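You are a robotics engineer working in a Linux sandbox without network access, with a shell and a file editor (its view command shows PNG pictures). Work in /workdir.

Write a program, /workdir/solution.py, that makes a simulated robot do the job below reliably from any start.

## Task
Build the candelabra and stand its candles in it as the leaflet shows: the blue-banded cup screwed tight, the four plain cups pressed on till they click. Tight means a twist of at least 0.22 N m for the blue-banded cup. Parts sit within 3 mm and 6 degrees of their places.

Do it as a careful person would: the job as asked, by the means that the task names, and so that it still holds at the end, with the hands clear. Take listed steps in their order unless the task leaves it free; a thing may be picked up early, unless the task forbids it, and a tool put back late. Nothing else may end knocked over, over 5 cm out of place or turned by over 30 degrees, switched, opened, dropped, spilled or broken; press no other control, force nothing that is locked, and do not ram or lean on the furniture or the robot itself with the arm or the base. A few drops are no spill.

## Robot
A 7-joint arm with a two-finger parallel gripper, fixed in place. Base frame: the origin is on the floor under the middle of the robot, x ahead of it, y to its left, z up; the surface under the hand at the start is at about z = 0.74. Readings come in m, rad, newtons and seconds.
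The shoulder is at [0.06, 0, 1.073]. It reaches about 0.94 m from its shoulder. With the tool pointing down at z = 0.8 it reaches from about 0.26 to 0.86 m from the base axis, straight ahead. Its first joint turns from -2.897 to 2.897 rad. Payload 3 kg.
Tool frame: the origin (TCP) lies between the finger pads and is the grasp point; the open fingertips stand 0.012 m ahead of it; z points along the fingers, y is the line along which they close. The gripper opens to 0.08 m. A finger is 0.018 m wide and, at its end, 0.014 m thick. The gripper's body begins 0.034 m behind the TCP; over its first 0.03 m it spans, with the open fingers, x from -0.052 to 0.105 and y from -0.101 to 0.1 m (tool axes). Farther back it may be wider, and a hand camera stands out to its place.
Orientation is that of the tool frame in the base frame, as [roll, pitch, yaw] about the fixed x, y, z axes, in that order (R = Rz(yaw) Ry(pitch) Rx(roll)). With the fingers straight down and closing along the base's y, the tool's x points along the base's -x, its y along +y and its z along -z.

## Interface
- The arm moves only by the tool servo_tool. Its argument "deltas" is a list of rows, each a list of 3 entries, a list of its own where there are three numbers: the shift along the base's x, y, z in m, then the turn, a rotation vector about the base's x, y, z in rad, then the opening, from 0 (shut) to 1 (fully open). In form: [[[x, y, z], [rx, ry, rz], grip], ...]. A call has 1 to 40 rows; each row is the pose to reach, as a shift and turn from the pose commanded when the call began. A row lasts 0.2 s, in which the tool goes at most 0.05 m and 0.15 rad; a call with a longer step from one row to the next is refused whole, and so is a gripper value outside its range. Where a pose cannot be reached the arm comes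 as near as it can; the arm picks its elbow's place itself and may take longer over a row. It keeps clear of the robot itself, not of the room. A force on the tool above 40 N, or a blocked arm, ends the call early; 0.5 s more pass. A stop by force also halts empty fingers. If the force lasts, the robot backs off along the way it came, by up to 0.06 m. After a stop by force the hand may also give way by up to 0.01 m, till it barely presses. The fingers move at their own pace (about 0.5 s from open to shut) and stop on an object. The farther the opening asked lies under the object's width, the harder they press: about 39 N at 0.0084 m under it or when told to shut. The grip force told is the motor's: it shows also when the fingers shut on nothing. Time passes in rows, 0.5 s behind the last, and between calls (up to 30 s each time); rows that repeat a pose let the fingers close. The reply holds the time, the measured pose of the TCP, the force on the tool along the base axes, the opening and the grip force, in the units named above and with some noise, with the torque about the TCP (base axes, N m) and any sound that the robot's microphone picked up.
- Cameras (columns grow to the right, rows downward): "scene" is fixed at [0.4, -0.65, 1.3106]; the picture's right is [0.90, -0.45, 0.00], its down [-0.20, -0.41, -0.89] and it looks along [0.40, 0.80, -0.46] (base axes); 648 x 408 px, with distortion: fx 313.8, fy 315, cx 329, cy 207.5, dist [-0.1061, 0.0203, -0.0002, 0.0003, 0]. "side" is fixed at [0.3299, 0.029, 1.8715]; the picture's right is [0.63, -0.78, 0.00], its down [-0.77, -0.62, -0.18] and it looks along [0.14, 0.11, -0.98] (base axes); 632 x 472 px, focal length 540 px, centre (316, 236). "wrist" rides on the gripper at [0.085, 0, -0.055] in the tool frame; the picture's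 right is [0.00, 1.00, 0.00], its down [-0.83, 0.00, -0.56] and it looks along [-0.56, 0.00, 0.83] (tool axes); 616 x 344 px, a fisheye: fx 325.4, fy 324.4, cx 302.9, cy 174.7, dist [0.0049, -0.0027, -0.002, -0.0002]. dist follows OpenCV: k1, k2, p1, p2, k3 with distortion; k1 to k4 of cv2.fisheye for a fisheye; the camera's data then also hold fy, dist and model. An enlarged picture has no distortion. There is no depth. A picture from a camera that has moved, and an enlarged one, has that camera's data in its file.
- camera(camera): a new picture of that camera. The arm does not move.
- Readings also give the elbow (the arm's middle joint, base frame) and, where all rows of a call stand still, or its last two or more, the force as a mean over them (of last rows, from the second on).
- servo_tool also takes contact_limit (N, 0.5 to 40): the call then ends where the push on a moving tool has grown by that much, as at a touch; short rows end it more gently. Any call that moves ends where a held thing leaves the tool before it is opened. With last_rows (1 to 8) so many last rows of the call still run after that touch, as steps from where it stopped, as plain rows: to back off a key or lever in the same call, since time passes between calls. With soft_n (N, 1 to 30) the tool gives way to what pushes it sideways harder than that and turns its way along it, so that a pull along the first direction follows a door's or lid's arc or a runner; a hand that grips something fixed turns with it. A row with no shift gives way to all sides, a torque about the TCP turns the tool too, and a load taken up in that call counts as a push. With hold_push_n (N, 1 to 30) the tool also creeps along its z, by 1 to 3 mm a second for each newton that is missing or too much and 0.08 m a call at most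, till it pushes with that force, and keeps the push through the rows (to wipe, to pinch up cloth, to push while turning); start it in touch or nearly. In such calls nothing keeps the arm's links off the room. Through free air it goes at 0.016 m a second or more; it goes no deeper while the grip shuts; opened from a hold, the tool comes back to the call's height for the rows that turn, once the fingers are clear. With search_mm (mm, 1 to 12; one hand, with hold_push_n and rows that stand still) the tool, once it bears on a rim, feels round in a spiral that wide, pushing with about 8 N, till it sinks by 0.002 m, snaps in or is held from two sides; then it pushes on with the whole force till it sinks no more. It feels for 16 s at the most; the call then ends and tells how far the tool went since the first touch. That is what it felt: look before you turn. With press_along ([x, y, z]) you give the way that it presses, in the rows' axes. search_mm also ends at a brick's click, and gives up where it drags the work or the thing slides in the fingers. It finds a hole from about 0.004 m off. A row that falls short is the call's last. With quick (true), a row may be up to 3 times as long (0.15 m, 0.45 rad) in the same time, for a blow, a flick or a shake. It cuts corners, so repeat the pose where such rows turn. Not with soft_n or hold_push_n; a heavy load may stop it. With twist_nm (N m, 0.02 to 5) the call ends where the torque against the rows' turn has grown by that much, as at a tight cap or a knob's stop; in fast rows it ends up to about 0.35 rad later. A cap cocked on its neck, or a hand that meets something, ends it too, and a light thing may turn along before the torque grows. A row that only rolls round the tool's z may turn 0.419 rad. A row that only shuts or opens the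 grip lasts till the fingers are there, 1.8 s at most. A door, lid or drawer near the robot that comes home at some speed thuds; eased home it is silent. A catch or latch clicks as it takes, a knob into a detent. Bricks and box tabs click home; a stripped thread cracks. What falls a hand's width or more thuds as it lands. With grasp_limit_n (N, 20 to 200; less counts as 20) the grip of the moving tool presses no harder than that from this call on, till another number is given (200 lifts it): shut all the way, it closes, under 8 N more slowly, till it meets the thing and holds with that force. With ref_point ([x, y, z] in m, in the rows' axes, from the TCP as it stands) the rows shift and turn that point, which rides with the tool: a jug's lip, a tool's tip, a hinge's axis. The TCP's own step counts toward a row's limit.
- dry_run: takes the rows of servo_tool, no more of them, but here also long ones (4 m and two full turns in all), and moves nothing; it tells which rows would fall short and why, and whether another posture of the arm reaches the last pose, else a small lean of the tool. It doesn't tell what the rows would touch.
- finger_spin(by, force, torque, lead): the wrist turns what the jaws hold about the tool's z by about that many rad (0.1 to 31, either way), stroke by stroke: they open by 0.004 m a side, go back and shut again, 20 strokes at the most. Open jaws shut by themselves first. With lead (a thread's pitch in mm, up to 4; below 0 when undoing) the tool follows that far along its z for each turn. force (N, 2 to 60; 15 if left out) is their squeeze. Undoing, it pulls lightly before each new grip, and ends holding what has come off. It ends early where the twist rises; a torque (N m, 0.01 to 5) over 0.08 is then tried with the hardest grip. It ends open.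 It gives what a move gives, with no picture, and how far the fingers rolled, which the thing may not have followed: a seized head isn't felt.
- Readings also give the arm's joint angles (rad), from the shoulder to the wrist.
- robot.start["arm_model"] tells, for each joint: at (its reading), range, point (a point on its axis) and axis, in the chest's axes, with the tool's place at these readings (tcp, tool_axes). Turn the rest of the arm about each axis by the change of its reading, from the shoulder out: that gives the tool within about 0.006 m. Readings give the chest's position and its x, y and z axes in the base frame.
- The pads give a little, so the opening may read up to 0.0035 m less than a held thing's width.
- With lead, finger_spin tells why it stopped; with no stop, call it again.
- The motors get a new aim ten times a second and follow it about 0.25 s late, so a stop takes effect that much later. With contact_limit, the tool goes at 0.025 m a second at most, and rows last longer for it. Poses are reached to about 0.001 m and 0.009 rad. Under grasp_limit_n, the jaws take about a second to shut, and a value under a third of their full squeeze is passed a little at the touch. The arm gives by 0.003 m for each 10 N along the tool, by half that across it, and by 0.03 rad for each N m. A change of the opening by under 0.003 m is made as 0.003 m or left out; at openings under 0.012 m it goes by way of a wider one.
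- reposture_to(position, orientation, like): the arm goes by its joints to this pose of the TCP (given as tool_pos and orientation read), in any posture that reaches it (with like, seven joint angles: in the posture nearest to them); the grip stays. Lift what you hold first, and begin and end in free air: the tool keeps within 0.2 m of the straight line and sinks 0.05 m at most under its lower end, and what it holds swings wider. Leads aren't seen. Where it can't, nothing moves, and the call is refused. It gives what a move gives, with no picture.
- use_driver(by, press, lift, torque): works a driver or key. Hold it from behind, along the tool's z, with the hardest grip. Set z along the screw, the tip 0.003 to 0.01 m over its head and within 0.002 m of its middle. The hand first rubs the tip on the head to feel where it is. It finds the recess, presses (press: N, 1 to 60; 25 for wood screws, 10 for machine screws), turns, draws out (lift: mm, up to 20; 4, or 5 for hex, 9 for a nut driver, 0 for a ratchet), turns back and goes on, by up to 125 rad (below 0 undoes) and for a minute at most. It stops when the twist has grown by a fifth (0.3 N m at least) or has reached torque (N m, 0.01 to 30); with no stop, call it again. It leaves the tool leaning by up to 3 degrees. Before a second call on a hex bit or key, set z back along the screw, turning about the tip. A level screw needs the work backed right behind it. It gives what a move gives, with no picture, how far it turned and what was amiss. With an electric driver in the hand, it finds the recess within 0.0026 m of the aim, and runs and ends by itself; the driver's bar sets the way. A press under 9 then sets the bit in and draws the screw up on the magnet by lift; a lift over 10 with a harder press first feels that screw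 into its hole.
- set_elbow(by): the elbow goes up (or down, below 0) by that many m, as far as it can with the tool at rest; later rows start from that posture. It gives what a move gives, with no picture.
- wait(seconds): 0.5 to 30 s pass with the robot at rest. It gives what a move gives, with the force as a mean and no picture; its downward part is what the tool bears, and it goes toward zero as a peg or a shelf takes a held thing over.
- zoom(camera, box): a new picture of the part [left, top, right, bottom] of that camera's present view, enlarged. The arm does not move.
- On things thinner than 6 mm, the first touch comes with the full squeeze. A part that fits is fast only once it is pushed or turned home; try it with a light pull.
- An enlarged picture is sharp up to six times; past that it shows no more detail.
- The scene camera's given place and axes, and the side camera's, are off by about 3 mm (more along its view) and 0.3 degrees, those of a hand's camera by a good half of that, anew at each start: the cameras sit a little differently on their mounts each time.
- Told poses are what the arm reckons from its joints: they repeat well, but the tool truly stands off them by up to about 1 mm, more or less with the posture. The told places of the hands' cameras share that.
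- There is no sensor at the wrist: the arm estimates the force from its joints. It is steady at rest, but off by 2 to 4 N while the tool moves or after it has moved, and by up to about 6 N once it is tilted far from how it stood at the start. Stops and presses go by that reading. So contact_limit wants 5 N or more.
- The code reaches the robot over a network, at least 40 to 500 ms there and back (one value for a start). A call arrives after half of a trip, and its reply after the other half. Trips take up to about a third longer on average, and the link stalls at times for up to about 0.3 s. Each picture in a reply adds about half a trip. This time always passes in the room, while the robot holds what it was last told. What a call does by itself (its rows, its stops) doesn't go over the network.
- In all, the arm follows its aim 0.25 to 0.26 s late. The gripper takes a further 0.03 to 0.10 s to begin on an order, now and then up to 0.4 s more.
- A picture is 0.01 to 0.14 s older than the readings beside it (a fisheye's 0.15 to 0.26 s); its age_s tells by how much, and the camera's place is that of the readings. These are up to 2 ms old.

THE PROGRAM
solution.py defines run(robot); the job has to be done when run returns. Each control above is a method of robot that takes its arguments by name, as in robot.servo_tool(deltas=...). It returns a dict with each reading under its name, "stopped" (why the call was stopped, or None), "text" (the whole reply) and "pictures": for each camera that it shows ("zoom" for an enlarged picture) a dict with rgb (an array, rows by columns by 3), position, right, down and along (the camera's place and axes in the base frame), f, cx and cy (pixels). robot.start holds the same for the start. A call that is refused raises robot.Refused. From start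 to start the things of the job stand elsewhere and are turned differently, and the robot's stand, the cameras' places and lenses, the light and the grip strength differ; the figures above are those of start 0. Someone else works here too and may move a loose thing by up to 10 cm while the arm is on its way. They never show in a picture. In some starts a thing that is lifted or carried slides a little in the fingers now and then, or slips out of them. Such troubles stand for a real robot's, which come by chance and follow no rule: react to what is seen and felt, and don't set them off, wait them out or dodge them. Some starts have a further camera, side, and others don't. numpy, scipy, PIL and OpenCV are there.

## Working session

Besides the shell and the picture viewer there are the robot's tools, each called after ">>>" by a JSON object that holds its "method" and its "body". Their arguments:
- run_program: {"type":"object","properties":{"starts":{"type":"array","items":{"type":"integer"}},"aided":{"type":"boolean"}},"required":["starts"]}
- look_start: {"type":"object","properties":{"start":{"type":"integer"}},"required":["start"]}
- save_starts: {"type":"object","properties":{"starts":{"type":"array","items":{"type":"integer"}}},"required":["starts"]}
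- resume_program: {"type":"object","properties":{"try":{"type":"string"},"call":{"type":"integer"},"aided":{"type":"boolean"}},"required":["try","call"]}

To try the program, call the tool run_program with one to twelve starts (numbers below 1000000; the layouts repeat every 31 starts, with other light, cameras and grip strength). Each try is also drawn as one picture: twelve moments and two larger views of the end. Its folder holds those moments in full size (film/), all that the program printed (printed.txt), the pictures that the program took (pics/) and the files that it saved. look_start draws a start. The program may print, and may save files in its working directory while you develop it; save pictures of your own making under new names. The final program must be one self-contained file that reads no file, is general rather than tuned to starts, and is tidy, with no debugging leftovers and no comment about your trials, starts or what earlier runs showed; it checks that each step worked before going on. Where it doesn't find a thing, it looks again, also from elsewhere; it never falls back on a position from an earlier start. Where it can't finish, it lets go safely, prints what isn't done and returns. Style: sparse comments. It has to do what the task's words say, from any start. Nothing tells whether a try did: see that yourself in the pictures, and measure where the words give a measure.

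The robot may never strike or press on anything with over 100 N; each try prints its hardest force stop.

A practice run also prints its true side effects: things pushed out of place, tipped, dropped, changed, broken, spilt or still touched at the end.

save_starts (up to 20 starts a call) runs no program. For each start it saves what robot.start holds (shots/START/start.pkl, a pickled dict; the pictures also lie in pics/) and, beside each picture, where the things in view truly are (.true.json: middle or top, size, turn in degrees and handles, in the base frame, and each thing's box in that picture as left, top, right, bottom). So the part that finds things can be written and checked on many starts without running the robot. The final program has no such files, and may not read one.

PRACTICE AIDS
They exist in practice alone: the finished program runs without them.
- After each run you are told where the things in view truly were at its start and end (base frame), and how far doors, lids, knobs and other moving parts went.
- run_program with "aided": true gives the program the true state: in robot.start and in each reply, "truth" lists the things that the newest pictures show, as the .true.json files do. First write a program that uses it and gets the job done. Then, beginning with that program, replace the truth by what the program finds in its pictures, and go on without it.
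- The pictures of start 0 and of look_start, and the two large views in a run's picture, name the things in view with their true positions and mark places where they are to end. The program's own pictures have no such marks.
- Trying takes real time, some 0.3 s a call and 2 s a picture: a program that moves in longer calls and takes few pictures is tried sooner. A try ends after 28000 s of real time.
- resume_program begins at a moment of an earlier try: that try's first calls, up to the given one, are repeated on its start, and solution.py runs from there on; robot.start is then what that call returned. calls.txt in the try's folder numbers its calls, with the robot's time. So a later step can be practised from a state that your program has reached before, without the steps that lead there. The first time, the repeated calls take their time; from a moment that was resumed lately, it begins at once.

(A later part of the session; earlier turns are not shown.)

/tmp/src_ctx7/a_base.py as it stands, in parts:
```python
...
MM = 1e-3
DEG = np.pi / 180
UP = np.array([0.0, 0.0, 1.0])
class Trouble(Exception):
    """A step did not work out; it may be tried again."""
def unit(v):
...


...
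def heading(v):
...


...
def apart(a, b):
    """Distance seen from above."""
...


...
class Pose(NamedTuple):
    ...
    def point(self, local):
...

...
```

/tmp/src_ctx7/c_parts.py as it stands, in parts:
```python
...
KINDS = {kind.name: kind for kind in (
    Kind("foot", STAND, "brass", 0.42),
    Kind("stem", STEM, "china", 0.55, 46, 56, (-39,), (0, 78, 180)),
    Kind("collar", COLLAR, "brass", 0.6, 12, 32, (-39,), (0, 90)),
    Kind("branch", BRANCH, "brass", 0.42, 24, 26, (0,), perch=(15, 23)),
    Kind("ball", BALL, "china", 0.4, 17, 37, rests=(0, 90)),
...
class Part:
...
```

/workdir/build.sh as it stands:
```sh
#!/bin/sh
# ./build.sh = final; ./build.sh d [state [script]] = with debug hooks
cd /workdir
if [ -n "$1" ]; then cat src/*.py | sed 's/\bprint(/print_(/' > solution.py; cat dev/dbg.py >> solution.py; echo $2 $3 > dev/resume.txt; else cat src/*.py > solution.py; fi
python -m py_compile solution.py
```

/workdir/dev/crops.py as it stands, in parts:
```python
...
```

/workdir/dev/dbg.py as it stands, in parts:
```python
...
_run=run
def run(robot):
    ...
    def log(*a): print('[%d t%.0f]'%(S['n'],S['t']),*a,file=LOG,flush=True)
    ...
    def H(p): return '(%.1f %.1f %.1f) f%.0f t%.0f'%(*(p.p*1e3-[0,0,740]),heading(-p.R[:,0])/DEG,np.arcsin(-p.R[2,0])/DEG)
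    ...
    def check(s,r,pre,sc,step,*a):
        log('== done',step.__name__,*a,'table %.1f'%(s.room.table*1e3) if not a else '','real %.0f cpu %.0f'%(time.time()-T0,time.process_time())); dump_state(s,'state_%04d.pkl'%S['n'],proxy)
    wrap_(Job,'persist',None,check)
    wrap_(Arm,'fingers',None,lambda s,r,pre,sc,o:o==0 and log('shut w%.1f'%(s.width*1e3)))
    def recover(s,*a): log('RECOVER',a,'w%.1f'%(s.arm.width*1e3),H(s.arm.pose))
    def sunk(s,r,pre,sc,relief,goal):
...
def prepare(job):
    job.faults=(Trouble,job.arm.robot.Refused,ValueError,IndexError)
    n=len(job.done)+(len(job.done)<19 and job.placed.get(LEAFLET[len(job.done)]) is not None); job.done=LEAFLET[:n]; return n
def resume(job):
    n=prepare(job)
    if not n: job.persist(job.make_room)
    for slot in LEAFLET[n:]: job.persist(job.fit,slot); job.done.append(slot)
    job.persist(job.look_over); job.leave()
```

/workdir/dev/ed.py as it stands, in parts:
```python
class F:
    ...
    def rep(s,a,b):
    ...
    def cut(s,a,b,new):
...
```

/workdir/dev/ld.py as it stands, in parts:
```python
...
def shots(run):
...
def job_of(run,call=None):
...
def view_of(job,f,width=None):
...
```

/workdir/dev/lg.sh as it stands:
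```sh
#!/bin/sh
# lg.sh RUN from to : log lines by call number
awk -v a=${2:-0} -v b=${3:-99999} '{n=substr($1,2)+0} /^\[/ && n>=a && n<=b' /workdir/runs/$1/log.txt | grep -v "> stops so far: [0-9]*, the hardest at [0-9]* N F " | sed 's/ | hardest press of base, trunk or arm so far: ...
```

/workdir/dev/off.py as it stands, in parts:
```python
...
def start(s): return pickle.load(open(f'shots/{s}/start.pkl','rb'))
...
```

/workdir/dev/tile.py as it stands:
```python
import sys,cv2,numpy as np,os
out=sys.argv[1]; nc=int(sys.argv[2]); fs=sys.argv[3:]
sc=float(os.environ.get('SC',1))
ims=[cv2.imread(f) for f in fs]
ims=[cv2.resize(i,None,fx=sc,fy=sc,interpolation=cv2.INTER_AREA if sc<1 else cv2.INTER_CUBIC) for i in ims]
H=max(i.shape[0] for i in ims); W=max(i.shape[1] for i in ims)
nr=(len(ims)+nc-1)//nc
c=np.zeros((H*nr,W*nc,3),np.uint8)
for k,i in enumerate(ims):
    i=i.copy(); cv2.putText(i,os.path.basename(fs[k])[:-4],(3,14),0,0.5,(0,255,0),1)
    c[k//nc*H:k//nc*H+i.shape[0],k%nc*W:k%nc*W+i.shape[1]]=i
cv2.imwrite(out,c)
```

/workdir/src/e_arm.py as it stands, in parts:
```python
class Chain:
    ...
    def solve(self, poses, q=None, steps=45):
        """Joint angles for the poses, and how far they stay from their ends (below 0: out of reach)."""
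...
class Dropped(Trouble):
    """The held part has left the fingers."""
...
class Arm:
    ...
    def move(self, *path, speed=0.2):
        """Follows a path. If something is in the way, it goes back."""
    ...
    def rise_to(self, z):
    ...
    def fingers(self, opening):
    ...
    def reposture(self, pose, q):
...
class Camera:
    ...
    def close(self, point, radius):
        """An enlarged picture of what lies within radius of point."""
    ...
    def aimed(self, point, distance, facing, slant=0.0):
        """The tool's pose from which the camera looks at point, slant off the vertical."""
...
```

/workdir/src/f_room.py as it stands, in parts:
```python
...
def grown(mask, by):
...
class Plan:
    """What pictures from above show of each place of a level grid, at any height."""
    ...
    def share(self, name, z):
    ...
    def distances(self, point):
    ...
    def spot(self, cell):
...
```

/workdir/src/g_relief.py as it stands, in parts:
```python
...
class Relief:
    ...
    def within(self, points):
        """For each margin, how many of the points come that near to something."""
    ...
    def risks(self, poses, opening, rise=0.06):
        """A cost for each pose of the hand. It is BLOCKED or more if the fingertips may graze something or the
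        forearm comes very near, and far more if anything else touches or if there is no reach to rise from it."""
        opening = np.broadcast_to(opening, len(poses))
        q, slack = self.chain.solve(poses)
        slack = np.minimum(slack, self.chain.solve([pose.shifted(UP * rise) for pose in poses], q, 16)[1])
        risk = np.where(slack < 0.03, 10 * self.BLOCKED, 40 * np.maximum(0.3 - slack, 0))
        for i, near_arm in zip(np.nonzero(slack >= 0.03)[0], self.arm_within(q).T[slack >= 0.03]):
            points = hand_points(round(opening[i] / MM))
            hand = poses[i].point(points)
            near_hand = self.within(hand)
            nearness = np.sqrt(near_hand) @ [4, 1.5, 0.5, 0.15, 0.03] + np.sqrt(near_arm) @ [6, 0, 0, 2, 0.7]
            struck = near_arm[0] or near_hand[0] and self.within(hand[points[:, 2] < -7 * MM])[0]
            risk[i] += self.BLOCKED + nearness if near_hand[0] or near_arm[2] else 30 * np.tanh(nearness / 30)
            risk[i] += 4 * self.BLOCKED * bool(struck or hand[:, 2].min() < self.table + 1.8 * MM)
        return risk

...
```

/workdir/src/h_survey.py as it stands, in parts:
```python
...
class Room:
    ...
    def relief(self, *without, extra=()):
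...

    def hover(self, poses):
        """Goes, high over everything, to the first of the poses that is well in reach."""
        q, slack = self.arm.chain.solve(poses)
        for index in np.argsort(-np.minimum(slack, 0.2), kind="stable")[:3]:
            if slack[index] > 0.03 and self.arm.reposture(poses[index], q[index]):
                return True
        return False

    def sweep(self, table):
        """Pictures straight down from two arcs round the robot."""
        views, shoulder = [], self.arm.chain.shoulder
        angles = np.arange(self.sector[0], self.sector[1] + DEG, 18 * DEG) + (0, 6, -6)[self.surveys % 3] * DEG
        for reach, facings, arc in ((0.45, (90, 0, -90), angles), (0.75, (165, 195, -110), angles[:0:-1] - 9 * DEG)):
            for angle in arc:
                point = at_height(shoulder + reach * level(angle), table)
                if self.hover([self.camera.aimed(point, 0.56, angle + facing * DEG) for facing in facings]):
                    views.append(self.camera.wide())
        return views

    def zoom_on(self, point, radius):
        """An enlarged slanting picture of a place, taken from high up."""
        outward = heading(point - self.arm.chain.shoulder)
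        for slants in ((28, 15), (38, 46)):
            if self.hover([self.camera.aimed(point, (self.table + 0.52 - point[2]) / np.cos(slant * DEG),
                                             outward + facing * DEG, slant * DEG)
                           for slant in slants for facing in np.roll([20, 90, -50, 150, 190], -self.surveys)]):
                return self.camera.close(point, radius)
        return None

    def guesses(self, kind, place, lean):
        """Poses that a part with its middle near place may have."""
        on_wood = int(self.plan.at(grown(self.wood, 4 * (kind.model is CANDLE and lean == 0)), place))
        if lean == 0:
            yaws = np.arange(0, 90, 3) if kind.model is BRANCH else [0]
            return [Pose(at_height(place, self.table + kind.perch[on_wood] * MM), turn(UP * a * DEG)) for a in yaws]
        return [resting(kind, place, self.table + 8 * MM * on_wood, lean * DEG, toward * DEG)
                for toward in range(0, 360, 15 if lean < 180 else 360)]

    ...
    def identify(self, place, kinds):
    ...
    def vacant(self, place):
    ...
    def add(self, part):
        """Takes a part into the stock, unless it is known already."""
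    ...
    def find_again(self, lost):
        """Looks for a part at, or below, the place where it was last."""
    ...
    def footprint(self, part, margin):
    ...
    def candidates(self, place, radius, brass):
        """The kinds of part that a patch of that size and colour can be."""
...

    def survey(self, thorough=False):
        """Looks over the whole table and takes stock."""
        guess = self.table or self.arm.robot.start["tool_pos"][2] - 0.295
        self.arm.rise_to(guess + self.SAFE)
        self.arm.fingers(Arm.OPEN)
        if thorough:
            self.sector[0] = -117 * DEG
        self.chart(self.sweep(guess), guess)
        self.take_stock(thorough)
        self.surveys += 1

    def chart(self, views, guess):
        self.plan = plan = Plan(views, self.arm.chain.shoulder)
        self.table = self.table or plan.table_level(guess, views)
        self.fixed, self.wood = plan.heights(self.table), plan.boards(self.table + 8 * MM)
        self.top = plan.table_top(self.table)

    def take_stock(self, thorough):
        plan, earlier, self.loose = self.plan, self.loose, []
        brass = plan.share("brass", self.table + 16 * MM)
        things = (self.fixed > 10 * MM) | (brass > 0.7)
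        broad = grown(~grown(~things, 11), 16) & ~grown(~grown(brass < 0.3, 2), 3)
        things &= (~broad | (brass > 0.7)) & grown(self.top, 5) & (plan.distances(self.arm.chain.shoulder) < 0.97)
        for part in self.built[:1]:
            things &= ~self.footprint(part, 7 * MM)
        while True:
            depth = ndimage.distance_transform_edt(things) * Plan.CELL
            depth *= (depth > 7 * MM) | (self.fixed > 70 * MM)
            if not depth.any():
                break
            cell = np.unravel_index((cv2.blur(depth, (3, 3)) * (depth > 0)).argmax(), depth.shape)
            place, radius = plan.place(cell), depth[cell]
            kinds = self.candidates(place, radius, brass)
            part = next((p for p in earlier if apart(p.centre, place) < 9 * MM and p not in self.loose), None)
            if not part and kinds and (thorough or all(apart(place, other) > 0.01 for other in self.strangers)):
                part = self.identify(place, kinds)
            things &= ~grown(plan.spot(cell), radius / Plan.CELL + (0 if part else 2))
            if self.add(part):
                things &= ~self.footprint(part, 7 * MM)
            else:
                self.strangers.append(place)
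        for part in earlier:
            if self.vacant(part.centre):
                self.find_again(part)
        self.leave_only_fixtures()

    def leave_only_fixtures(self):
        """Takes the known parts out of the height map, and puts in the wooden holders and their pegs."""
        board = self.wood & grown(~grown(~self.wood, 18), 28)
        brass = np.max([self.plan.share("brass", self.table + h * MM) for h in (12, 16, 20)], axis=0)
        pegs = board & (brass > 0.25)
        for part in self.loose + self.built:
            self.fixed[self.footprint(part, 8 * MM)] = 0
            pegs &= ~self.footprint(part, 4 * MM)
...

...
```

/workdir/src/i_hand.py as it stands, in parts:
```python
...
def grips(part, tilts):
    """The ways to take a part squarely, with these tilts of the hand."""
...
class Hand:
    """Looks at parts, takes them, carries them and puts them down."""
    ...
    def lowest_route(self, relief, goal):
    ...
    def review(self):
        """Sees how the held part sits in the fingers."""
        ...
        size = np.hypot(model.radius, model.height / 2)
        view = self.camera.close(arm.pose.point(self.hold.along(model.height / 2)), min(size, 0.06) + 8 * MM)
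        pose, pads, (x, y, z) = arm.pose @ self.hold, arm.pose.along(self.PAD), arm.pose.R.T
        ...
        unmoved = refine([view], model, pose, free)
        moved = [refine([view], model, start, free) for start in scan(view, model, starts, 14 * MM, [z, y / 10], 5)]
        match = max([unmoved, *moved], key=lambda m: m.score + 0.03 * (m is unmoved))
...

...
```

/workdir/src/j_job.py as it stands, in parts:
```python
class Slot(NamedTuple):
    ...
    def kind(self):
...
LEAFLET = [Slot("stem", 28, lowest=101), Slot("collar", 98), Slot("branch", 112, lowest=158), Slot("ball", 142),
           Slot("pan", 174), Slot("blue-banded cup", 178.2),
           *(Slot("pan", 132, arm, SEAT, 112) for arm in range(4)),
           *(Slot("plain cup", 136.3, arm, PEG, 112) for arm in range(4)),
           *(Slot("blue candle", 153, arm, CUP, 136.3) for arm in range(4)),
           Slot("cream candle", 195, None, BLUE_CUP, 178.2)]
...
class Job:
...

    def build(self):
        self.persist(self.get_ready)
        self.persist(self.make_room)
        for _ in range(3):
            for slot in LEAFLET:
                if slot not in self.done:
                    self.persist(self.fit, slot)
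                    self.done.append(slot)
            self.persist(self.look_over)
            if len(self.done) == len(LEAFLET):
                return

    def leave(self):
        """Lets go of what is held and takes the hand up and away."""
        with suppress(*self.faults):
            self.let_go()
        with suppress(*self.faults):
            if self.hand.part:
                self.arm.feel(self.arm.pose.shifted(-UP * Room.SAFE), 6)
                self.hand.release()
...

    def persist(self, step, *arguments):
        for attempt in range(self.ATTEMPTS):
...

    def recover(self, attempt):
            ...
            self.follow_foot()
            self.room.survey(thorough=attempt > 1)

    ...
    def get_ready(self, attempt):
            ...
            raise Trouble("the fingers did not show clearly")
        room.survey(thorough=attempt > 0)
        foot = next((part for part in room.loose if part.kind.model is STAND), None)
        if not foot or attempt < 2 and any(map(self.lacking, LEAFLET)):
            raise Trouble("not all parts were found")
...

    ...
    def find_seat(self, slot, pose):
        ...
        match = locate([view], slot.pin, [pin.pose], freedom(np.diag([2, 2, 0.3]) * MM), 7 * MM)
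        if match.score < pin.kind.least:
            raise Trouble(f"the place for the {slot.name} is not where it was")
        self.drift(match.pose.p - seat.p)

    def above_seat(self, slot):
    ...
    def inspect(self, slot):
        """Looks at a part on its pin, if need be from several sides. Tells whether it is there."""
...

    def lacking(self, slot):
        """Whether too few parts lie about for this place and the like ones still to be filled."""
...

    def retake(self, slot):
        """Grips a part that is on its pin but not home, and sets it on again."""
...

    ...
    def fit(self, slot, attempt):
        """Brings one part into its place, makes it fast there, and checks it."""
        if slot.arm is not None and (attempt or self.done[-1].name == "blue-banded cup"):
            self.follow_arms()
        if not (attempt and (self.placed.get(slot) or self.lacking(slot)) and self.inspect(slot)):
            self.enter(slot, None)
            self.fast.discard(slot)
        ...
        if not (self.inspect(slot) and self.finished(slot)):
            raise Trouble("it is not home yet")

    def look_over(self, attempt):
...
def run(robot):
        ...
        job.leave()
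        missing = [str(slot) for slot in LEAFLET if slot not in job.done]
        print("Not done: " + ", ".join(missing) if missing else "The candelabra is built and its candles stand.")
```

View /workdir/pics/t.png

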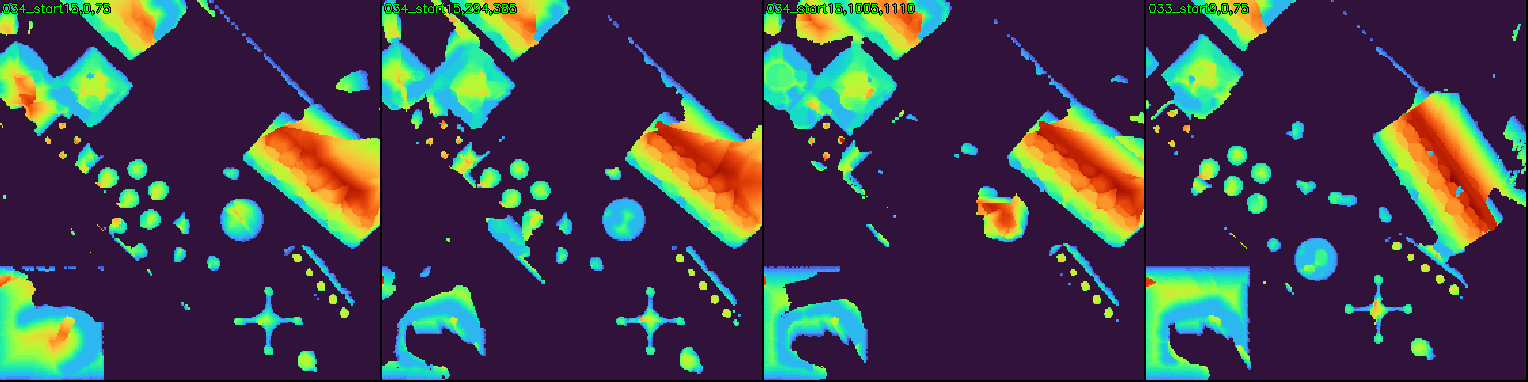

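```bash
cd /workdir && cat > /tmp/e.py <<'E'
exec(open('dev/ed.py').read())
F('src/g_relief.py').rep('''            struck = near_arm[0] or near_hand[0] and self.within(hand[points[:, 2] < -7 * MM])[0]
''','''            struck = near_arm[0] or near_hand[0] and self.within(hand + UP * 12 * MM * (points[:, 2:] >= -7 * MM))[0]
''')
F('src/h_survey.py').cut('    def hover(self, poses):','    def sweep(','''    def hover(self, poses, costs=0):
        """Goes, high over everything, to the cheapest of the poses that is well in reach."""
        q, slack = self.arm.chain.solve(poses)
        order = np.argsort(np.where(slack > 0.03, costs - np.minimum(slack, 0.2), np.inf), kind="stable")
        return any(slack[i] > 0.03 and self.arm.reposture(poses[i], q[i]) for i in order[:4])

''').cut('    def zoom_on(','    def guesses(','''    def zoom_on(self, point, radius):
        """An enlarged slanting picture of a place, taken from high up and from where little hides it."""
        facings = heading(point - self.arm.chain.shoulder) + np.roll([20, 90, -50, 150, 190, -110], -self.surveys) * DEG
        poses = [self.camera.aimed(point, (self.table + 0.52 - point[2]) / np.cos(slant), facing, slant)
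                 for slant in np.array([28, 15, 38, 46]) * DEG for facing in facings]
        rays = unit([pose.point(self.camera.mount.p) - point for pose in poses])
        hiding = self.relief().within(point + rays[:, None] * np.arange(0.08, 0.35, 0.01)[:, None])[2]
        if self.hover(poses, np.repeat([0, 0.2], len(poses) // 2) + 0.03 * hiding):
            return self.camera.close(point, radius)
        return None

''').cut('    def survey(self','    def chart(','''    def survey(self, missing=()):
        """Looks over the whole table and takes stock; farther and more closely if some kinds of part are missing."""
        guess = self.table or self.arm.robot.start["tool_pos"][2] - 0.295
        self.arm.rise_to(guess + self.SAFE)
        self.arm.fingers(Arm.OPEN)
        if missing:
            self.sector[0] = -117 * DEG
        self.chart(self.sweep(guess), guess)
        self.take_stock(missing)
        self.surveys += 1

''').cut('    def take_stock(','    def leave_only_fixtures(','''    def patches(self, mask):
        """The places and radii of a mask's patches, the largest first, leaving out parts as they become known."""
        plan, known = self.plan, []
        mask = mask & grown(self.top, 5) & (plan.distances(self.arm.chain.shoulder) < 0.97)
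        while True:
            for part in self.built[:1] + self.loose:
                if part not in known:
                    known.append(part)
                    mask &= ~self.footprint(part, 7 * MM)
            depth = ndimage.distance_transform_edt(mask) * Plan.CELL
            depth *= (depth > 7 * MM) | (self.fixed > 70 * MM)
            if not depth.any():
                return
            cell = np.unravel_index((cv2.blur(depth, (3, 3)) * (depth > 0)).argmax(), depth.shape)
            yield plan.place(cell), depth[cell]
            unexplained = self.loose[-1:] == known[-1:] or not self.loose
            mask &= ~grown(plan.spot(cell), depth[cell] / Plan.CELL + 2 * unexplained)

    def take_stock(self, missing):
        earlier, self.loose = self.loose, []
        brass = self.plan.share("brass", self.table + 16 * MM)
        things = (self.fixed > 10 * MM) | (brass > 0.7)
        broad = grown(~grown(~things, 11), 16) & ~grown(~grown(brass < 0.3, 2), 3)
        for mask in (things & ~broad | (brass > 0.7), brass > 0.55):
            for place, radius in self.patches(mask):
                kinds = self.candidates(place, radius, brass)
                kinds += [kind for kind in missing if kind not in kinds and 7 * MM < radius < 50 * MM]
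                part = next((p for p in earlier if apart(p.centre, place) < 9 * MM and p not in self.loose), None)
                if not part and kinds and (missing or all(apart(place, other) > 0.01 for other in self.strangers)):
                    part = self.identify(place, kinds)
                if not self.add(part):
                    self.strangers.append(place)
        for part in earlier:
            if self.vacant(part.centre):
                self.find_again(part)
        self.leave_only_fixtures()

''')
F('src/j_job.py').cut('    def build(self):','    def leave(','''    def build(self):
        self.persist(self.get_ready)
        self.persist(self.make_room)
        for _ in range(len(LEAFLET) + self.ATTEMPTS):
            self.persist(self.go_on)
            if not self.undone():
                self.persist(self.look_over)
            if not self.undone():
                return

    def undone(self):
        return [slot for slot in LEAFLET if slot not in self.done]

    def missing(self):
        """The kinds of part of which too few lie about for the places still to be filled."""
        needed = [slot.kind for slot in self.undone()] + [KINDS["foot"]] * (not self.foot)
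        return [kind for kind in KINDS.values() if needed.count(kind) > sum(p.kind is kind for p in self.room.loose)]

''').cut('    def persist(','    def recover(','''    def persist(self, step):
        for attempt in range(self.ATTEMPTS):
            try:
                if attempt:
                    self.recover(attempt)
                return step(attempt)
            except self.faults as why:
                print("Trouble:", why)
        raise Trouble("too many attempts")

''').rep("self.room.survey(thorough=attempt > 1)","self.room.survey(self.missing() if attempt > 1 else ())"
).rep("room.survey(thorough=attempt > 0)","room.survey(self.missing() if room.surveys else ())"
).rep("attempt < 2 and any(map(self.lacking, LEAFLET))","attempt < 2 and self.missing()"
).cut('    def lacking(','    def retake(',''
).rep('''        if match.score < pin.kind.least:
''','''        if match.score < pin.kind.least:
            for below in [other for other in self.done if other.arm == slot.arm and other.height < slot.height][-1:]:
                self.done.remove(below)
''').rep('''(attempt or self.done[-1].name == "blue-banded cup")''','''(attempt or self.done[-1].arm is None)'''
).rep('''        if not (attempt and (self.placed.get(slot) or self.lacking(slot)) and self.inspect(slot)):
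''','''        if not ((self.placed.get(slot) or attempt and slot.kind in self.missing()) and self.inspect(slot)):
''').rep('''            raise Trouble("it is not home yet")
''','''            raise Trouble(f"the {slot} is not home yet")

    def go_on(self, attempt):
        slot = self.undone()[0]
        self.fit(slot, attempt)
        self.done.append(slot)
''').rep('''        missing = [str(slot) for slot in LEAFLET if slot not in job.done]
        print("Not done: " + ", ".join(missing) if missing else''','''        undone = ", ".join(map(str, job.undone()))
        print(f"Not done: {undone}" if undone else''')
F('dev/dbg.py').rep("log('== done',step.__name__,*a,'table %.1f'%(s.room.table*1e3) if not a else '',","log('== done',step.__name__,s.done[-1] if s.done else 'table %.1f'%(s.room.table*1e3),").rep("    for slot in LEAFLET[n:]: job.persist(job.fit,slot); job.done.append(slot)\n","    while job.undone(): job.persist(job.go_on)\n").rep("    n=len(job.done)+(len(job.done)<19 and job.placed.get(LEAFLET[len(job.done)]) is not None); job.done","    n=len(job.done)+(len(job.done)<19 and job.placed.get(LEAFLET[len(job.done)]) is not None); job.done")
E
python /tmp/e.py && ./build.sh d && cat dev/ed.py && awk 'length>120{print FILENAME": "FNR": "length}' src/*.py; grep -n "lacking\|thorough" src/*.py dev/dbg.py; ls runs/034_start15/state* runs/034_start38/state* | sed 's/.*start//' | tr '\n' ' '
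```

```text
class F:
    def __init__(s,p): s.p='/workdir/'+p; s.s=open(s.p).read()
    def rep(s,a,b):
        assert s.s.count(a)==1,(s.p,s.s.count(a),a); s.s=s.s.replace(a,b); open(s.p,'w').write(s.s); return s
    def cut(s,a,b,new):
        i=s.s.index(a); j=s.s.index(b,i); s.s=s.s[:i]+new+s.s[j:]; open(s.p,'w').write(s.s); return s
15/state_0721.pkl 15/state_0748.pkl 15/state_0767.pkl 15/state_0789.pkl 15/state_0807.pkl 15/state_0829.pkl 15/state_0847.pkl 15/state_0874.pkl 15/state_0895.pkl 15/state_0915.pkl 15/state_0934.pkl 15/state_0953.pkl 15/state_0991.pkl 15/state_1246.pkl 15/state_1772.pkl 15/state_3434.pkl 15/state_3452.pkl 38/state_0191.pkl 38/state_0409.pkl 38/state_0429.pkl 38/state_0448.pkl 38/state_0481.pkl 38/state_0499.pkl 38/state_0517.pkl 38/state_0541.pkl 38/state_0562.pkl 38/state_0581.pkl 38/state_0600.pkl 38/state_0620.pkl 38/state_0657.pkl 38/state_0700.pkl 38/state_0749.pkl 
```

```bash
cd /workdir && python - <<'E'
exec(open('dev/ed.py').read())
F('src/h_survey.py').rep("unexplained = self.loose[-1:] == known[-1:] or not self.loose","unexplained = all(part in known for part in self.loose)")
E
./build.sh d; W=140 dev/lg.sh 034_start43 165 345 | tail -22; echo; W=140 dev/lg.sh 034_start43 738 790 | head -20; ls runs/034_start43/fits | awk -F_ '($1>=330 && $1<=345)||($1>=740&&$1<=770)' | tr '\n' ' '
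```

```text
[300 t506] RELEASE (669.4 28.6 18.1) f120 t1 part (681.3 7.9 14.5) lean 87.5@120 w29.5 q [-0.1  0.7  0.1  1.9 -0.1  0.5 -2. ]
[302 t509] == done make_room table 740.5 real 331 cpu 119
[302 t509] SET_ASIDE stem (831.1 213.1 0.7) lean 0.8@-151
[305 t520] sight stem 0.83 (830.5 214.2 0.6) lean 0.3@39 [-0.5  1.1 -0.1]
[308 t528] shut w53.3
[308 t528] GRASP stem (829.7 214.4 49.7) f-150 t-12 w53.3 33N q [-0.   1.1  0.4  1.1 -0.4  0.7 -3.2]
[312 t539] review 0.79 d [-0.4 -0.   0.7] turn [-0.1 -0.2 -0. ] w53.3
[314 t544] RELEASE (287.7 348.4 49.8) f119 t-12 part (288.1 348.0 0.1) lean 0.7@44 w53.3 q [ 0.5  0.3  0.5  2.5 -0.8  0.5 -0.4]
[319 t552] sight stem 0.87 (288.7 347.7 0.5) lean 0.1@-121 [ 0.6 -0.3  0. ]
[322 t560] shut w53.3
[322 t560] GRASP stem (287.9 349.2 48.9) f120 t-39 w53.3 33N q [ 0.6  0.5  0.5  2.3 -0.9  1.1 -0.2]
[325 t566] review 0.95 d [-0.4 -0.2  0.1] turn [ 0.2 -0.2  0.2] w53.3
[326 t566] seat 1.00 (479.3 444.1 28.5) lean 0.0@0 [0.  0.7 0. ]
[327 t570] lower from (479.2 444.0 196.1) lean 0.0@71
[330 t582] lowered True 24.3 (479.4 443.6 52.8) lean 0.0@71 F [-2.2 -0.8  1. ]
[330 t582] RELEASE (478.6 445.2 101.4) f122 t-39 part (479.4 443.6 52.8) lean 0.0@71 w53.3 q [ 0.6  0.7  0.5  1.7 -1.   1.3 -0.6]
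[335 t591] sight stem 0.72 (478.7 444.5 28.3) lean 0.4@-65 [-0.6  0.4 -0.2]
[335 t591] == done fit stem in the middle  real 375 cpu 130
[338 t599] sight collar 0.99 (423.8 337.7 0.4) lean 0.3@-75 [ 0.6  2.8 -0.2]
[341 t606] shut w0.0
[343 t610] PRINT collar in the middle: the fingers missed the collar
[343 t610] RECOVER (1,) w42.1 (421.7 337.3 72.6) f-165 t-39

[742 t1567] sight plain cup 0.93 (623.3 64.0 0.8) lean 0.2@-5 [-0.7 -0.5  0.3]
[745 t1575] shut w30.1
[745 t1575] GRASP plain cup (623.2 63.0 27.4) f165 t0 w30.1 34N q [-0.1  0.6  0.2  2.1 -0.2  0.4 -2.6]
[746 t1576]   <servo_tool> stopped in row 5: the held thing left the tool; the commanded pose is now the measured one F [ 1.3 -1.8  2. ] z67
[746 t1576] PRINT plain cup on arm 3: the part slipped out of the fingers
[746 t1576] RECOVER (1,) w0.0 (623.1 63.6 67.9) f165 t0
[747 t1577] RELEASE (623.2 63.7 67.4) f165 t0 part (623.0 64.0 40.4) lean 0.7@-55 w0.0 q [-0.1  0.5  0.2  2.1 -0.2  0.5 -2.6]
[753 t1588] find_again True (622.3 61.6 0.6) lean 0.6@-164
[756 t1596] sight branch 0.87 (480.4 443.4 111.9) lean 0.1@68 [ 0.5 -0.3 -0.1]
[756 t1596] follow_arms 0.1
[759 t1608] sight plain cup 0.91 (623.2 62.9 0.6) lean 0.3@158 [ 0.9  1.3 -0. ]
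[762 t1615] shut w29.3
[762 t1615] GRASP plain cup (622.5 63.1 27.8) f15 t0 w29.3 33N q [ 0.   0.6  0.1  2.1 -0.1  0.4 -0.1]
[766 t1625] review failed; best 0.50
[766 t1625] find_seat failed; best 0.50
[766 t1625] PRINT plain cup on arm 3: the plain cup does not show in the fingers as it should
[766 t1625] RECOVER (2,) w28.8 (391.7 441.0 214.3) f23 t-0
[771 t1638]   <servo_tool> stopped in row 5: touch F [-0.5 -0.2  4.9] z44.8 w28.8 
[772 t1640]   <servo_tool> stopped in row 5: touch F [-0.3 -0.3  3. ] z44.8 w28.8 
[772 t1640] RELEASE (624.6 64.7 44.8) f30 t-0 part (624.6 64.7 17.8) lean 0.1@-120 w28.8 q [-0.   0.6  0.1  2.1 -0.1  0.5 -0.3]
0335_sight.jpg 0338_sight.jpg 0742_sight.jpg 0753_find_again.jpg 0756_sight.jpg 0759_sight.jpg 0766_find_seatFAIL.jpg 0766_reviewFAIL.jpg 
```

```bash
cd /workdir && W=150 dev/lg.sh 034_start43 344 470 | head -9; W=150 dev/lg.sh 034_start43 773 900 | grep -A2 SURVEY | head -4;  grep -A1 "^\[4[0-9][0-9].*SURVEY" runs/034_start43/log.txt | head -3 | cut -c1-100; SC=0.8 python dev/tile.py pics/t.png 3 runs/034_start43/fits/{0338_sight,0759_sight,0766_reviewFAIL}.jpg && echo ok
```

```text
[348 t621] follow_foot 0.53576905 [0. 0. 0.]
[436 t743] find_again False False
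[436 t743] SURVEY table 0.7405 {'pan': 5, 'branch': 1, 'plain cup': 4, 'blue-banded cup': 1, 'ball': 1, 'collar': 1, 'blue candle': 4, 'cream candle':
[439 t751] sight collar 1.00 (352.4 382.1 0.2) lean 0.4@180 [-0.9  1.6 -0.4]
[442 t760] sight collar 0.98 (352.7 382.5 0.2) lean 0.3@-125 [ 0.3  0.4 -0. ]
[445 t767] shut w31.1
[445 t767] GRASP collar (351.2 384.6 17.6) f135 t-39 w31.1 33N q [ 1.2  0.6 -0.1  2.2 -0.9  0.8 -0.5]
[448 t774] review 0.99 d [ 0.2 -0.   0.3] turn [-0.2  0.4 -0.1] w31.1
[449 t774] seat 0.99 (479.0 444.1 98.5) lean 0.0@0 [-0.3 -0.   0. ]
[436 t743] SURVEY table 0.7405 {'pan': 5, 'branch': 1, 'plain cup': 4, 'blue-banded cup': 1, 'ball':
[436 t743]     plain cup (85.5 681.8 12.0) lean 82.8@72
ok
```

View /workdir/pics/t.png

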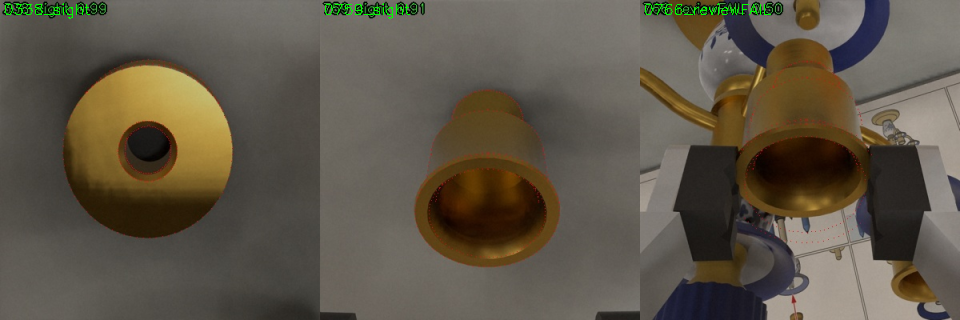

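```bash
cd /workdir && python - <<'E'
exec(open('dev/ed.py').read())
F('src/i_hand.py').rep("starts, 14 * MM, [z, y / 10], 5)","starts, 22 * MM, [z, y / 15], 6)").rep("min(size, 0.06) + 8 * MM)","min(size, 0.06) + 12 * MM)")
E
cat > /tmp/a.py <<'E'
exec(open('dev/ld.py').read())
run='034_start43'; job=job_of(run,745); sh=shots(run); print([k for k in sh if 755<k<770])
n=[k for k in sh if 755<k<770][-1]; v=view_of(job,sh[n],.0288); hand=job.hand; k=KINDS['plain cup']
hand.part=Part(k,Pose(np.zeros(3))); hand.hold=grips(hand.part,(0,))[0].hold; h0=hand.hold; job.camera.close=lambda *a:v
t=time.time(); hand.review(); print((hand.hold.p-h0.p)*1e3,np.cross(h0.axis,hand.hold.axis)/DEG,time.time()-t)
E
python /tmp/a.py; ./build.sh d
```

```text
[756, 759, 766]
[-0.48 -1.48 19.11] [ 2.01 -0.45  0.  ] 0.38219308853149414
```

>>> {"method": "run_program", "body": {"starts": [15,39,44,63], "aided": true}}

```text
start 15: the program ran to its end; ended at 1850 s after 833 calls; force stops 0; side effects: none; picture: runs/035_start15/film.png
truly, at the start (base frame, m): candelabra foot middle [0.569, 0.352, 0.834], turned -140.0 degrees; china stem middle [0.758, -0.064, 0.775], turned -59.0 degrees; brass collar middle [0.273, 0.256, 0.747], turned 86.0 degrees; four-armed branch middle [0.647, 0.053, 0.765], turned 0.0 degrees; china ball middle [0.486, 0.222, 0.756], turned 134.0 degrees; drip pan middle [0.175, 0.475, 0.765], turned -45.0 degrees; blue taper candle middle [0.803, 0.158, 0.796], turned -50.0 degrees; drip pan middle [0.237, 0.414, 0.765], turned -45.0 degrees; blue taper candle middle [0.837, 0.117, 0.796], turned -50.0 degrees; drip pan middle [0.298, 0.352, 0.765], turned -45.0 degrees; blue taper candle middle [0.872, 0.077, 0.796], turned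 -50.0 degrees; drip pan middle [0.261, 0.5, 0.765], turned -45.0 degrees; blue taper candle middle [0.734, 0.238, 0.796], turned -50.0 degrees; drip pan middle [0.323, 0.438, 0.765], turned -45.0 degrees; cream taper candle middle [0.769, 0.198, 0.796], turned -50.0 degrees; plain brass cup middle [0.118, 0.516, 0.755], turned -87.0 degrees
truly, at the end (base frame, m): candelabra foot middle [0.569, 0.352, 0.834], turned -141.0 degrees; china stem middle [0.57, 0.352, 0.803], turned -51.0 degrees; brass collar middle [0.57, 0.352, 0.845], turned 46.0 degrees; four-armed branch middle [0.569, 0.352, 0.861], turned -11.0 degrees; china ball middle [0.569, 0.352, 0.898], turned 133.0 degrees; drip pan middle [0.57, 0.351, 0.919], turned -41.0 degrees; blue taper candle middle [0.656, 0.336, 0.943], turned -50.0 degrees; drip pan middle [0.587, 0.439, 0.877], turned 37.0 degrees; blue taper candle middle [0.586, 0.439, 0.943], turned -57.0 degrees; drip pan middle [0.553, 0.266, 0.877], turned -142.0 degrees; blue taper candle middle [0.483, 0.369, 0.943], turned -51.0 degrees; drip pan middle [0.657, 0.336, 0.877], turned -1.0 degrees; blue taper candle middle [0.553, 0.266, 0.943], turned -52.0 degrees; drip pan middle [0.483, 0.369, 0.877], turned -65.0 degrees; cream taper candle middle [0.57, 0.352, 0.985], turned -47.0 degrees; plain brass cup middle [0.553, 0.266, 0.895], turned -116.0 degrees
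[482] Trouble: the part slipped out of the fingers
[833] The candelabra is built and its candles stand.

start 39: the program ran to its end; ended at 1999 s after 857 calls; force stops 0; side effects: none; picture: runs/035_start39/film.png
truly, at the start (base frame, m): candelabra foot middle [0.511, 0.325, 0.834], turned -59.0 degrees; china stem middle [0.691, -0.036, 0.775], turned -141.0 degrees; brass collar middle [0.6, 0.39, 0.747], turned -44.0 degrees; four-armed branch middle [0.586, 0.111, 0.765], turned 129.0 degrees; china ball middle [0.372, 0.24, 0.756], turned 142.0 degrees; drip pan middle [0.14, 0.511, 0.765], turned -45.0 degrees; blue taper candle middle [0.765, 0.225, 0.796], turned -47.0 degrees; drip pan middle [0.202, 0.449, 0.765], turned -45.0 degrees; blue taper candle middle [0.801, 0.186, 0.796], turned -47.0 degrees; drip pan middle [0.263, 0.387, 0.765], turned -45.0 degrees; blue taper candle middle [0.837, 0.147, 0.796], turned -47.0 degrees; drip pan middle [0.226, 0.535, 0.765], turned -45.0 degrees; blue taper candle middle [0.693, 0.303, 0.796], turned -47.0 degrees; drip pan middle [0.288, 0.473, 0.765], turned -45.0 degrees; cream taper candle middle [0.729, 0.264, 0.796], turned -47.0 degrees; plain brass cup middle [0.114, 0.439, 0.754], turned -140.0 degrees
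truly, at the end (base frame, m): candelabra foot middle [0.511, 0.325, 0.834], turned -58.0 degrees; china stem middle [0.51, 0.325, 0.803], turned -126.0 degrees; brass collar middle [0.511, 0.325, 0.845], turned 39.0 degrees; four-armed branch middle [0.511, 0.325, 0.861], turned 172.0 degrees; china ball middle [0.51, 0.325, 0.898], turned 141.0 degrees; drip pan middle [0.425, 0.338, 0.877], turned -87.0 degrees; blue taper candle middle [0.425, 0.338, 0.943], turned -94.0 degrees; drip pan middle [0.511, 0.325, 0.919], turned -38.0 degrees; blue taper candle middle [0.524, 0.412, 0.943], turned -36.0 degrees; drip pan middle [0.599, 0.312, 0.877], turned -58.0 degrees; blue taper candle middle [0.599, 0.312, 0.943], turned -47.0 degrees; drip pan middle [0.499, 0.238, 0.877], turned -16.0 degrees; blue taper candle middle [0.499, 0.238, 0.943], turned -49.0 degrees; drip pan middle [0.524, 0.413, 0.877], turned -33.0 degrees; cream taper candle middle [0.51, 0.325, 0.985], turned -33.0 degrees; plain brass cup middle [0.598, 0.312, 0.895], turned -136.0 degrees
[312] Trouble: the part slipped out of the fingers
[451] Trouble: the part slipped out of the fingers
[826] Trouble: the part slipped out of the fingers
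[857] The candelabra is built and its candles stand.

start 44: the program ran to its end; ended at 1944 s after 895 calls; force stops 0; side effects: none; picture: runs/035_start44/film.png
truly, at the start (base frame, m): candelabra foot middle [0.542, 0.439, 0.834], turned 85.0 degrees; china stem middle [0.743, 0.051, 0.775], turned -50.0 degrees; brass collar middle [0.359, 0.323, 0.747], turned 121.0 degrees; four-armed branch middle [0.612, 0.159, 0.765], turned 0.0 degrees; china ball middle [0.416, 0.238, 0.756], turned -144.0 degrees; drip pan middle [0.118, 0.54, 0.765], turned -27.0 degrees; blue taper candle middle [0.77, 0.281, 0.796], turned -34.0 degrees; drip pan middle [0.196, 0.5, 0.765], turned -27.0 degrees; blue taper candle middle [0.814, 0.251, 0.796], turned -34.0 degrees; drip pan middle [0.273, 0.46, 0.765], turned -27.0 degrees; blue taper candle middle [0.858, 0.221, 0.796], turned -34.0 degrees; drip pan middle [0.192, 0.589, 0.765], turned -27.0 degrees; blue taper candle middle [0.682, 0.34, 0.796], turned -34.0 degrees; drip pan middle [0.271, 0.549, 0.765], turned -27.0 degrees; cream taper candle middle [0.726, 0.311, 0.796], turned -34.0 degrees; plain brass cup middle [0.44, 0.639, 0.754], turned 144.0 degrees
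truly, at the end (base frame, m): candelabra foot middle [0.542, 0.439, 0.834], turned 86.0 degrees; china stem middle [0.542, 0.438, 0.803], turned -51.0 degrees; brass collar middle [0.542, 0.439, 0.845], turned 111.0 degrees; four-armed branch middle [0.542, 0.439, 0.861], turned -2.0 degrees; china ball middle [0.542, 0.438, 0.898], turned -140.0 degrees; drip pan middle [0.63, 0.435, 0.877], turned 26.0 degrees; blue taper candle middle [0.63, 0.435, 0.943], turned -27.0 degrees; drip pan middle [0.454, 0.443, 0.877], turned -54.0 degrees; blue taper candle middle [0.454, 0.442, 0.943], turned -31.0 degrees; drip pan middle [0.543, 0.439, 0.919], turned -39.0 degrees; blue taper candle middle [0.538, 0.351, 0.943], turned -28.0 degrees; drip pan middle [0.546, 0.527, 0.877], turned -40.0 degrees; blue taper candle middle [0.545, 0.527, 0.943], turned -32.0 degrees; drip pan middle [0.538, 0.351, 0.877], turned -65.0 degrees; cream taper candle middle [0.542, 0.439, 0.985], turned -37.0 degrees; plain brass cup middle [0.63, 0.435, 0.895], turned -157.0 degrees
[164] Trouble: the stem is no longer where it was
[586] Trouble: the part slipped out of the fingers
[709] Trouble: the part slipped out of the fingers
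[895] The candelabra is built and its candles stand.

start 63: the program ran to its end; ended at 1825 s after 781 calls; force stops 0; side effects: none; picture: runs/035_start63/film.png
truly, at the start (base frame, m): candelabra foot middle [0.454, 0.297, 0.834], turned -133.0 degrees; china stem middle [0.796, -0.032, 0.775], turned -27.0 degrees; brass collar middle [0.354, 0.209, 0.747], turned 113.0 degrees; four-armed branch middle [0.644, 0.055, 0.765], turned 1.0 degrees; china ball middle [0.42, 0.178, 0.756], turned -80.0 degrees; drip pan middle [0.149, 0.438, 0.765], turned -44.0 degrees; blue taper candle middle [0.723, 0.26, 0.796], turned -39.0 degrees; drip pan middle [0.212, 0.377, 0.765], turned -44.0 degrees; blue taper candle middle [0.764, 0.226, 0.796], turned -39.0 degrees; drip pan middle [0.275, 0.317, 0.765], turned -44.0 degrees; blue taper candle middle [0.805, 0.192, 0.796], turned -39.0 degrees; drip pan middle [0.234, 0.464, 0.765], turned -44.0 degrees; blue taper candle middle [0.641, 0.327, 0.796], turned -39.0 degrees; drip pan middle [0.298, 0.403, 0.765], turned -44.0 degrees; cream taper candle middle [0.682, 0.293, 0.796], turned -39.0 degrees; plain brass cup middle [0.311, 0.599, 0.754], turned -143.0 degrees
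truly, at the end (base frame, m): candelabra foot middle [0.455, 0.297, 0.834], turned -133.0 degrees; china stem middle [0.454, 0.298, 0.803], turned -19.0 degrees; brass collar middle [0.455, 0.297, 0.845], turned 119.0 degrees; four-armed branch middle [0.455, 0.298, 0.861], turned -9.0 degrees; china ball middle [0.454, 0.298, 0.898], turned -76.0 degrees; drip pan middle [0.455, 0.298, 0.919], turned -37.0 degrees; blue taper candle middle [0.368, 0.311, 0.943], turned -39.0 degrees; drip pan middle [0.368, 0.312, 0.877], turned -44.0 degrees; blue taper candle middle [0.469, 0.385, 0.943], turned -41.0 degrees; drip pan middle [0.442, 0.211, 0.877], turned -61.0 degrees; blue taper candle middle [0.542, 0.284, 0.943], turned -39.0 degrees; drip pan middle [0.542, 0.284, 0.877], turned -13.0 degrees; blue taper candle middle [0.442, 0.211, 0.943], turned -11.0 degrees; drip pan middle [0.469, 0.385, 0.877], turned -76.0 degrees; cream taper candle middle [0.455, 0.297, 0.985], turned -33.0 degrees; plain brass cup middle [0.368, 0.312, 0.895], turned -136.0 degrees
[781] The candelabra is built and its candles stand.
```

```bash
cd /workdir; for s in 15 39 44; do grep -B4 -A6 "PRINT Trouble: the part slipped" runs/035_start$s/log.txt | grep -E "GRASP|left the tool|find_again" | sed 's/; the commanded.* F/ F/; s/ q \[.*//' | cut -c1-130; done; grep "== done" runs/035_start63/log.txt | cut -c1-70 | tr '\n' ';' | sed 's/== done go_on//g; s/real [0-9]* cpu [0-9]*//g'; grep -c REFUSED runs/035_start63/log.txt
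```

```text
[479 t1148] GRASP plain cup (487.3 615.9 16.3) f-40 t30 w29.7 43N
[482 t1160]   <servo_tool> stopped in row 10: the held thing left the tool F [-0.6  2.2  1.1] z80.5 w0.0 
[489 t1173] find_again False False
[640 t1418] find_again True (138.1 525.8 13.7) lean 87.3@-179
[311 t655] GRASP blue-banded cup (447.1 462.4 28.8) f-60 t-0 w35.8 22N
[312 t657]   <servo_tool> stopped in row 7: the held thing left the tool F [ 0.1  0.8 -0.4] z80.9 w0.0 
[319 t672] find_again True (444.4 455.7 2.8) lean 0.4@11
[325 t693] GRASP blue-banded cup (444.3 459.6 29.6) f-60 t-0 w35.8 22N
[449 t1095] GRASP plain cup (658.5 54.2 26.7) f-15 t0 w30.0 22N
[451 t1100]   <servo_tool> heard: thud | stopped in row 5: the held thing left the tool F [-0.3 -0.1 -0.8] z225.0 w0.0 
[458 t1112] find_again False False
[825 t1937] GRASP cream candle (730.2 262.8 86.5) f165 t12 w20.2 22N
[826 t1938]   <servo_tool> stopped in row 6: the held thing left the tool F [ 0.2 -1.1 -0.2] z134.3 w0.0 
[833 t1953] find_again True (730.3 266.1 6.4) lean 0.3@-125
[839 t1968] GRASP cream candle (729.4 263.4 86.6) f-30 t-12 w20.3 22N
[584 t1325] GRASP plain cup (663.9 139.1 17.3) f-135 t30 w30.0 27N
[586 t1332]   <servo_tool> heard: thud | stopped in row 17: the held thing left the tool F [ 1.3  1.  -0.4] z107.8 w0.0 
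[593 t1345] find_again False False
[707 t1546] GRASP plain cup (658.7 125.2 27.0) f135 t0 w30.2 27N
[709 t1551]   <servo_tool> heard: thud | stopped in row 6: the held thing left the tool F [ 0.6 -1.3  0.6] z248.3 w0.0 
[716 t1561] find_again True (660.9 133.3 -0.6) lean 0.5@-145
[233 t435] == done get_ready table 740.9 ;[278 t560] == done make_room table 740.9 ;[297 t611]  stem in the middle ;[316 t658]  collar in the middle ;[334 t697]  branch in the middle ;[352 t737]  ball in the middle ;[370 t778]  pan in the middle ;[393 t948]  blue-banded cup in the middle ;[414 t996]  pan on arm 1 ;[433 t1038]  pan on arm 2 ;[456 t1089]  pan on arm 3 ;[479 t1136]  pan on arm 4 ;[515 t1222]  plain cup on arm 1 ;[567 t1349]  plain cup on arm 2 ;[621 t1483]  plain cup on arm 3 ;[673 t1614]  plain cup on arm 4 ;[691 t1651]  blue candle on arm 1 ;[709 t1688]  blue candle on arm 2 ;[731 t1731]  blue candle on arm 3 ;[757 t1780]  blue candle on arm 4 ;[776 t1818]  cream candle in the middle ;[780 t1824] == done look_over cream candle in the middle real 1118 cpu;0
```

```bash
cd /workdir && cat > dev/stage.py <<'E'
# practice only: lets some parts fall on their way, to exercise the recovery
_k=int(abs(robot.start['pictures']['wrist']['rgb'].astype(float).sum()))%4
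_rng=np.random.default_rng(int(robot.start['pictures']['wrist']['rgb'].astype(float).sum())%1000)
_todo=list(STAGE[_k%len(STAGE)]); log('STAGE',_todo)
_travel=Hand.travel; Job.ATTEMPTS=5
def _drop(self,goal,*a):
    if self.part and self.part.kind.name in _todo:
        _todo.remove(self.part.kind.name); path=self.lowest_route(self.room.relief(),goal)
        far=_rng.uniform(.01,.08); n=next((i for i,p in enumerate(path) if apart(p.p,path[0].p)>far),len(path)//2)
        self.arm.move(*path[:n+1]); log('STAGED DROP',self.part.kind.name,H(self.arm.pose)); self.arm.opening=.08
        try: self.arm.run([self.arm.pose]*3)
        except Dropped: pass
        self.arm.fingers(0); raise Dropped('staged drop')
    return _travel(self,goal,*a)
Hand.travel=_drop
E
python - <<'E'
exec(open('dev/ed.py').read())
F('dev/dbg.py').rep("        if how:\n","        if how[:1]==['stage']:\n            exec('STAGE='+repr(eval(how[1]))+'\\n'+open('/workdir/dev/stage.py').read(),dict(globals(),**locals())); _run(proxy)\n        elif how:\n")
E
./build.sh d; echo 'stage [[k.replace("_",chr(32))for(k)in("stem","collar","ball","pan","pan","blue-banded_cup","blue_candle","blue_candle","cream_candle")]]' > dev/resume.txt; python -c "
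how=open('/workdir/dev/resume.txt').read().split(); print(eval(how[1]))"
```

```text
[['stem', 'collar', 'ball', 'pan', 'pan', 'blue-banded cup', 'blue candle', 'blue candle', 'cream candle']]
```

```bash
cd /workdir && echo 'stage [[k.replace("_",chr(32))for(k)in(t)]for(t)in[("stem","ball","blue-banded_cup","blue_candle","cream_candle"),("collar","pan","pan","blue_candle","blue_candle")]]' > dev/resume.txt; python -c "
how=open('/workdir/dev/resume.txt').read().split(); print(eval(how[1]))"
```

```text
[['stem', 'ball', 'blue-banded cup', 'blue candle', 'cream candle'], ['collar', 'pan', 'pan', 'blue candle', 'blue candle']]
```

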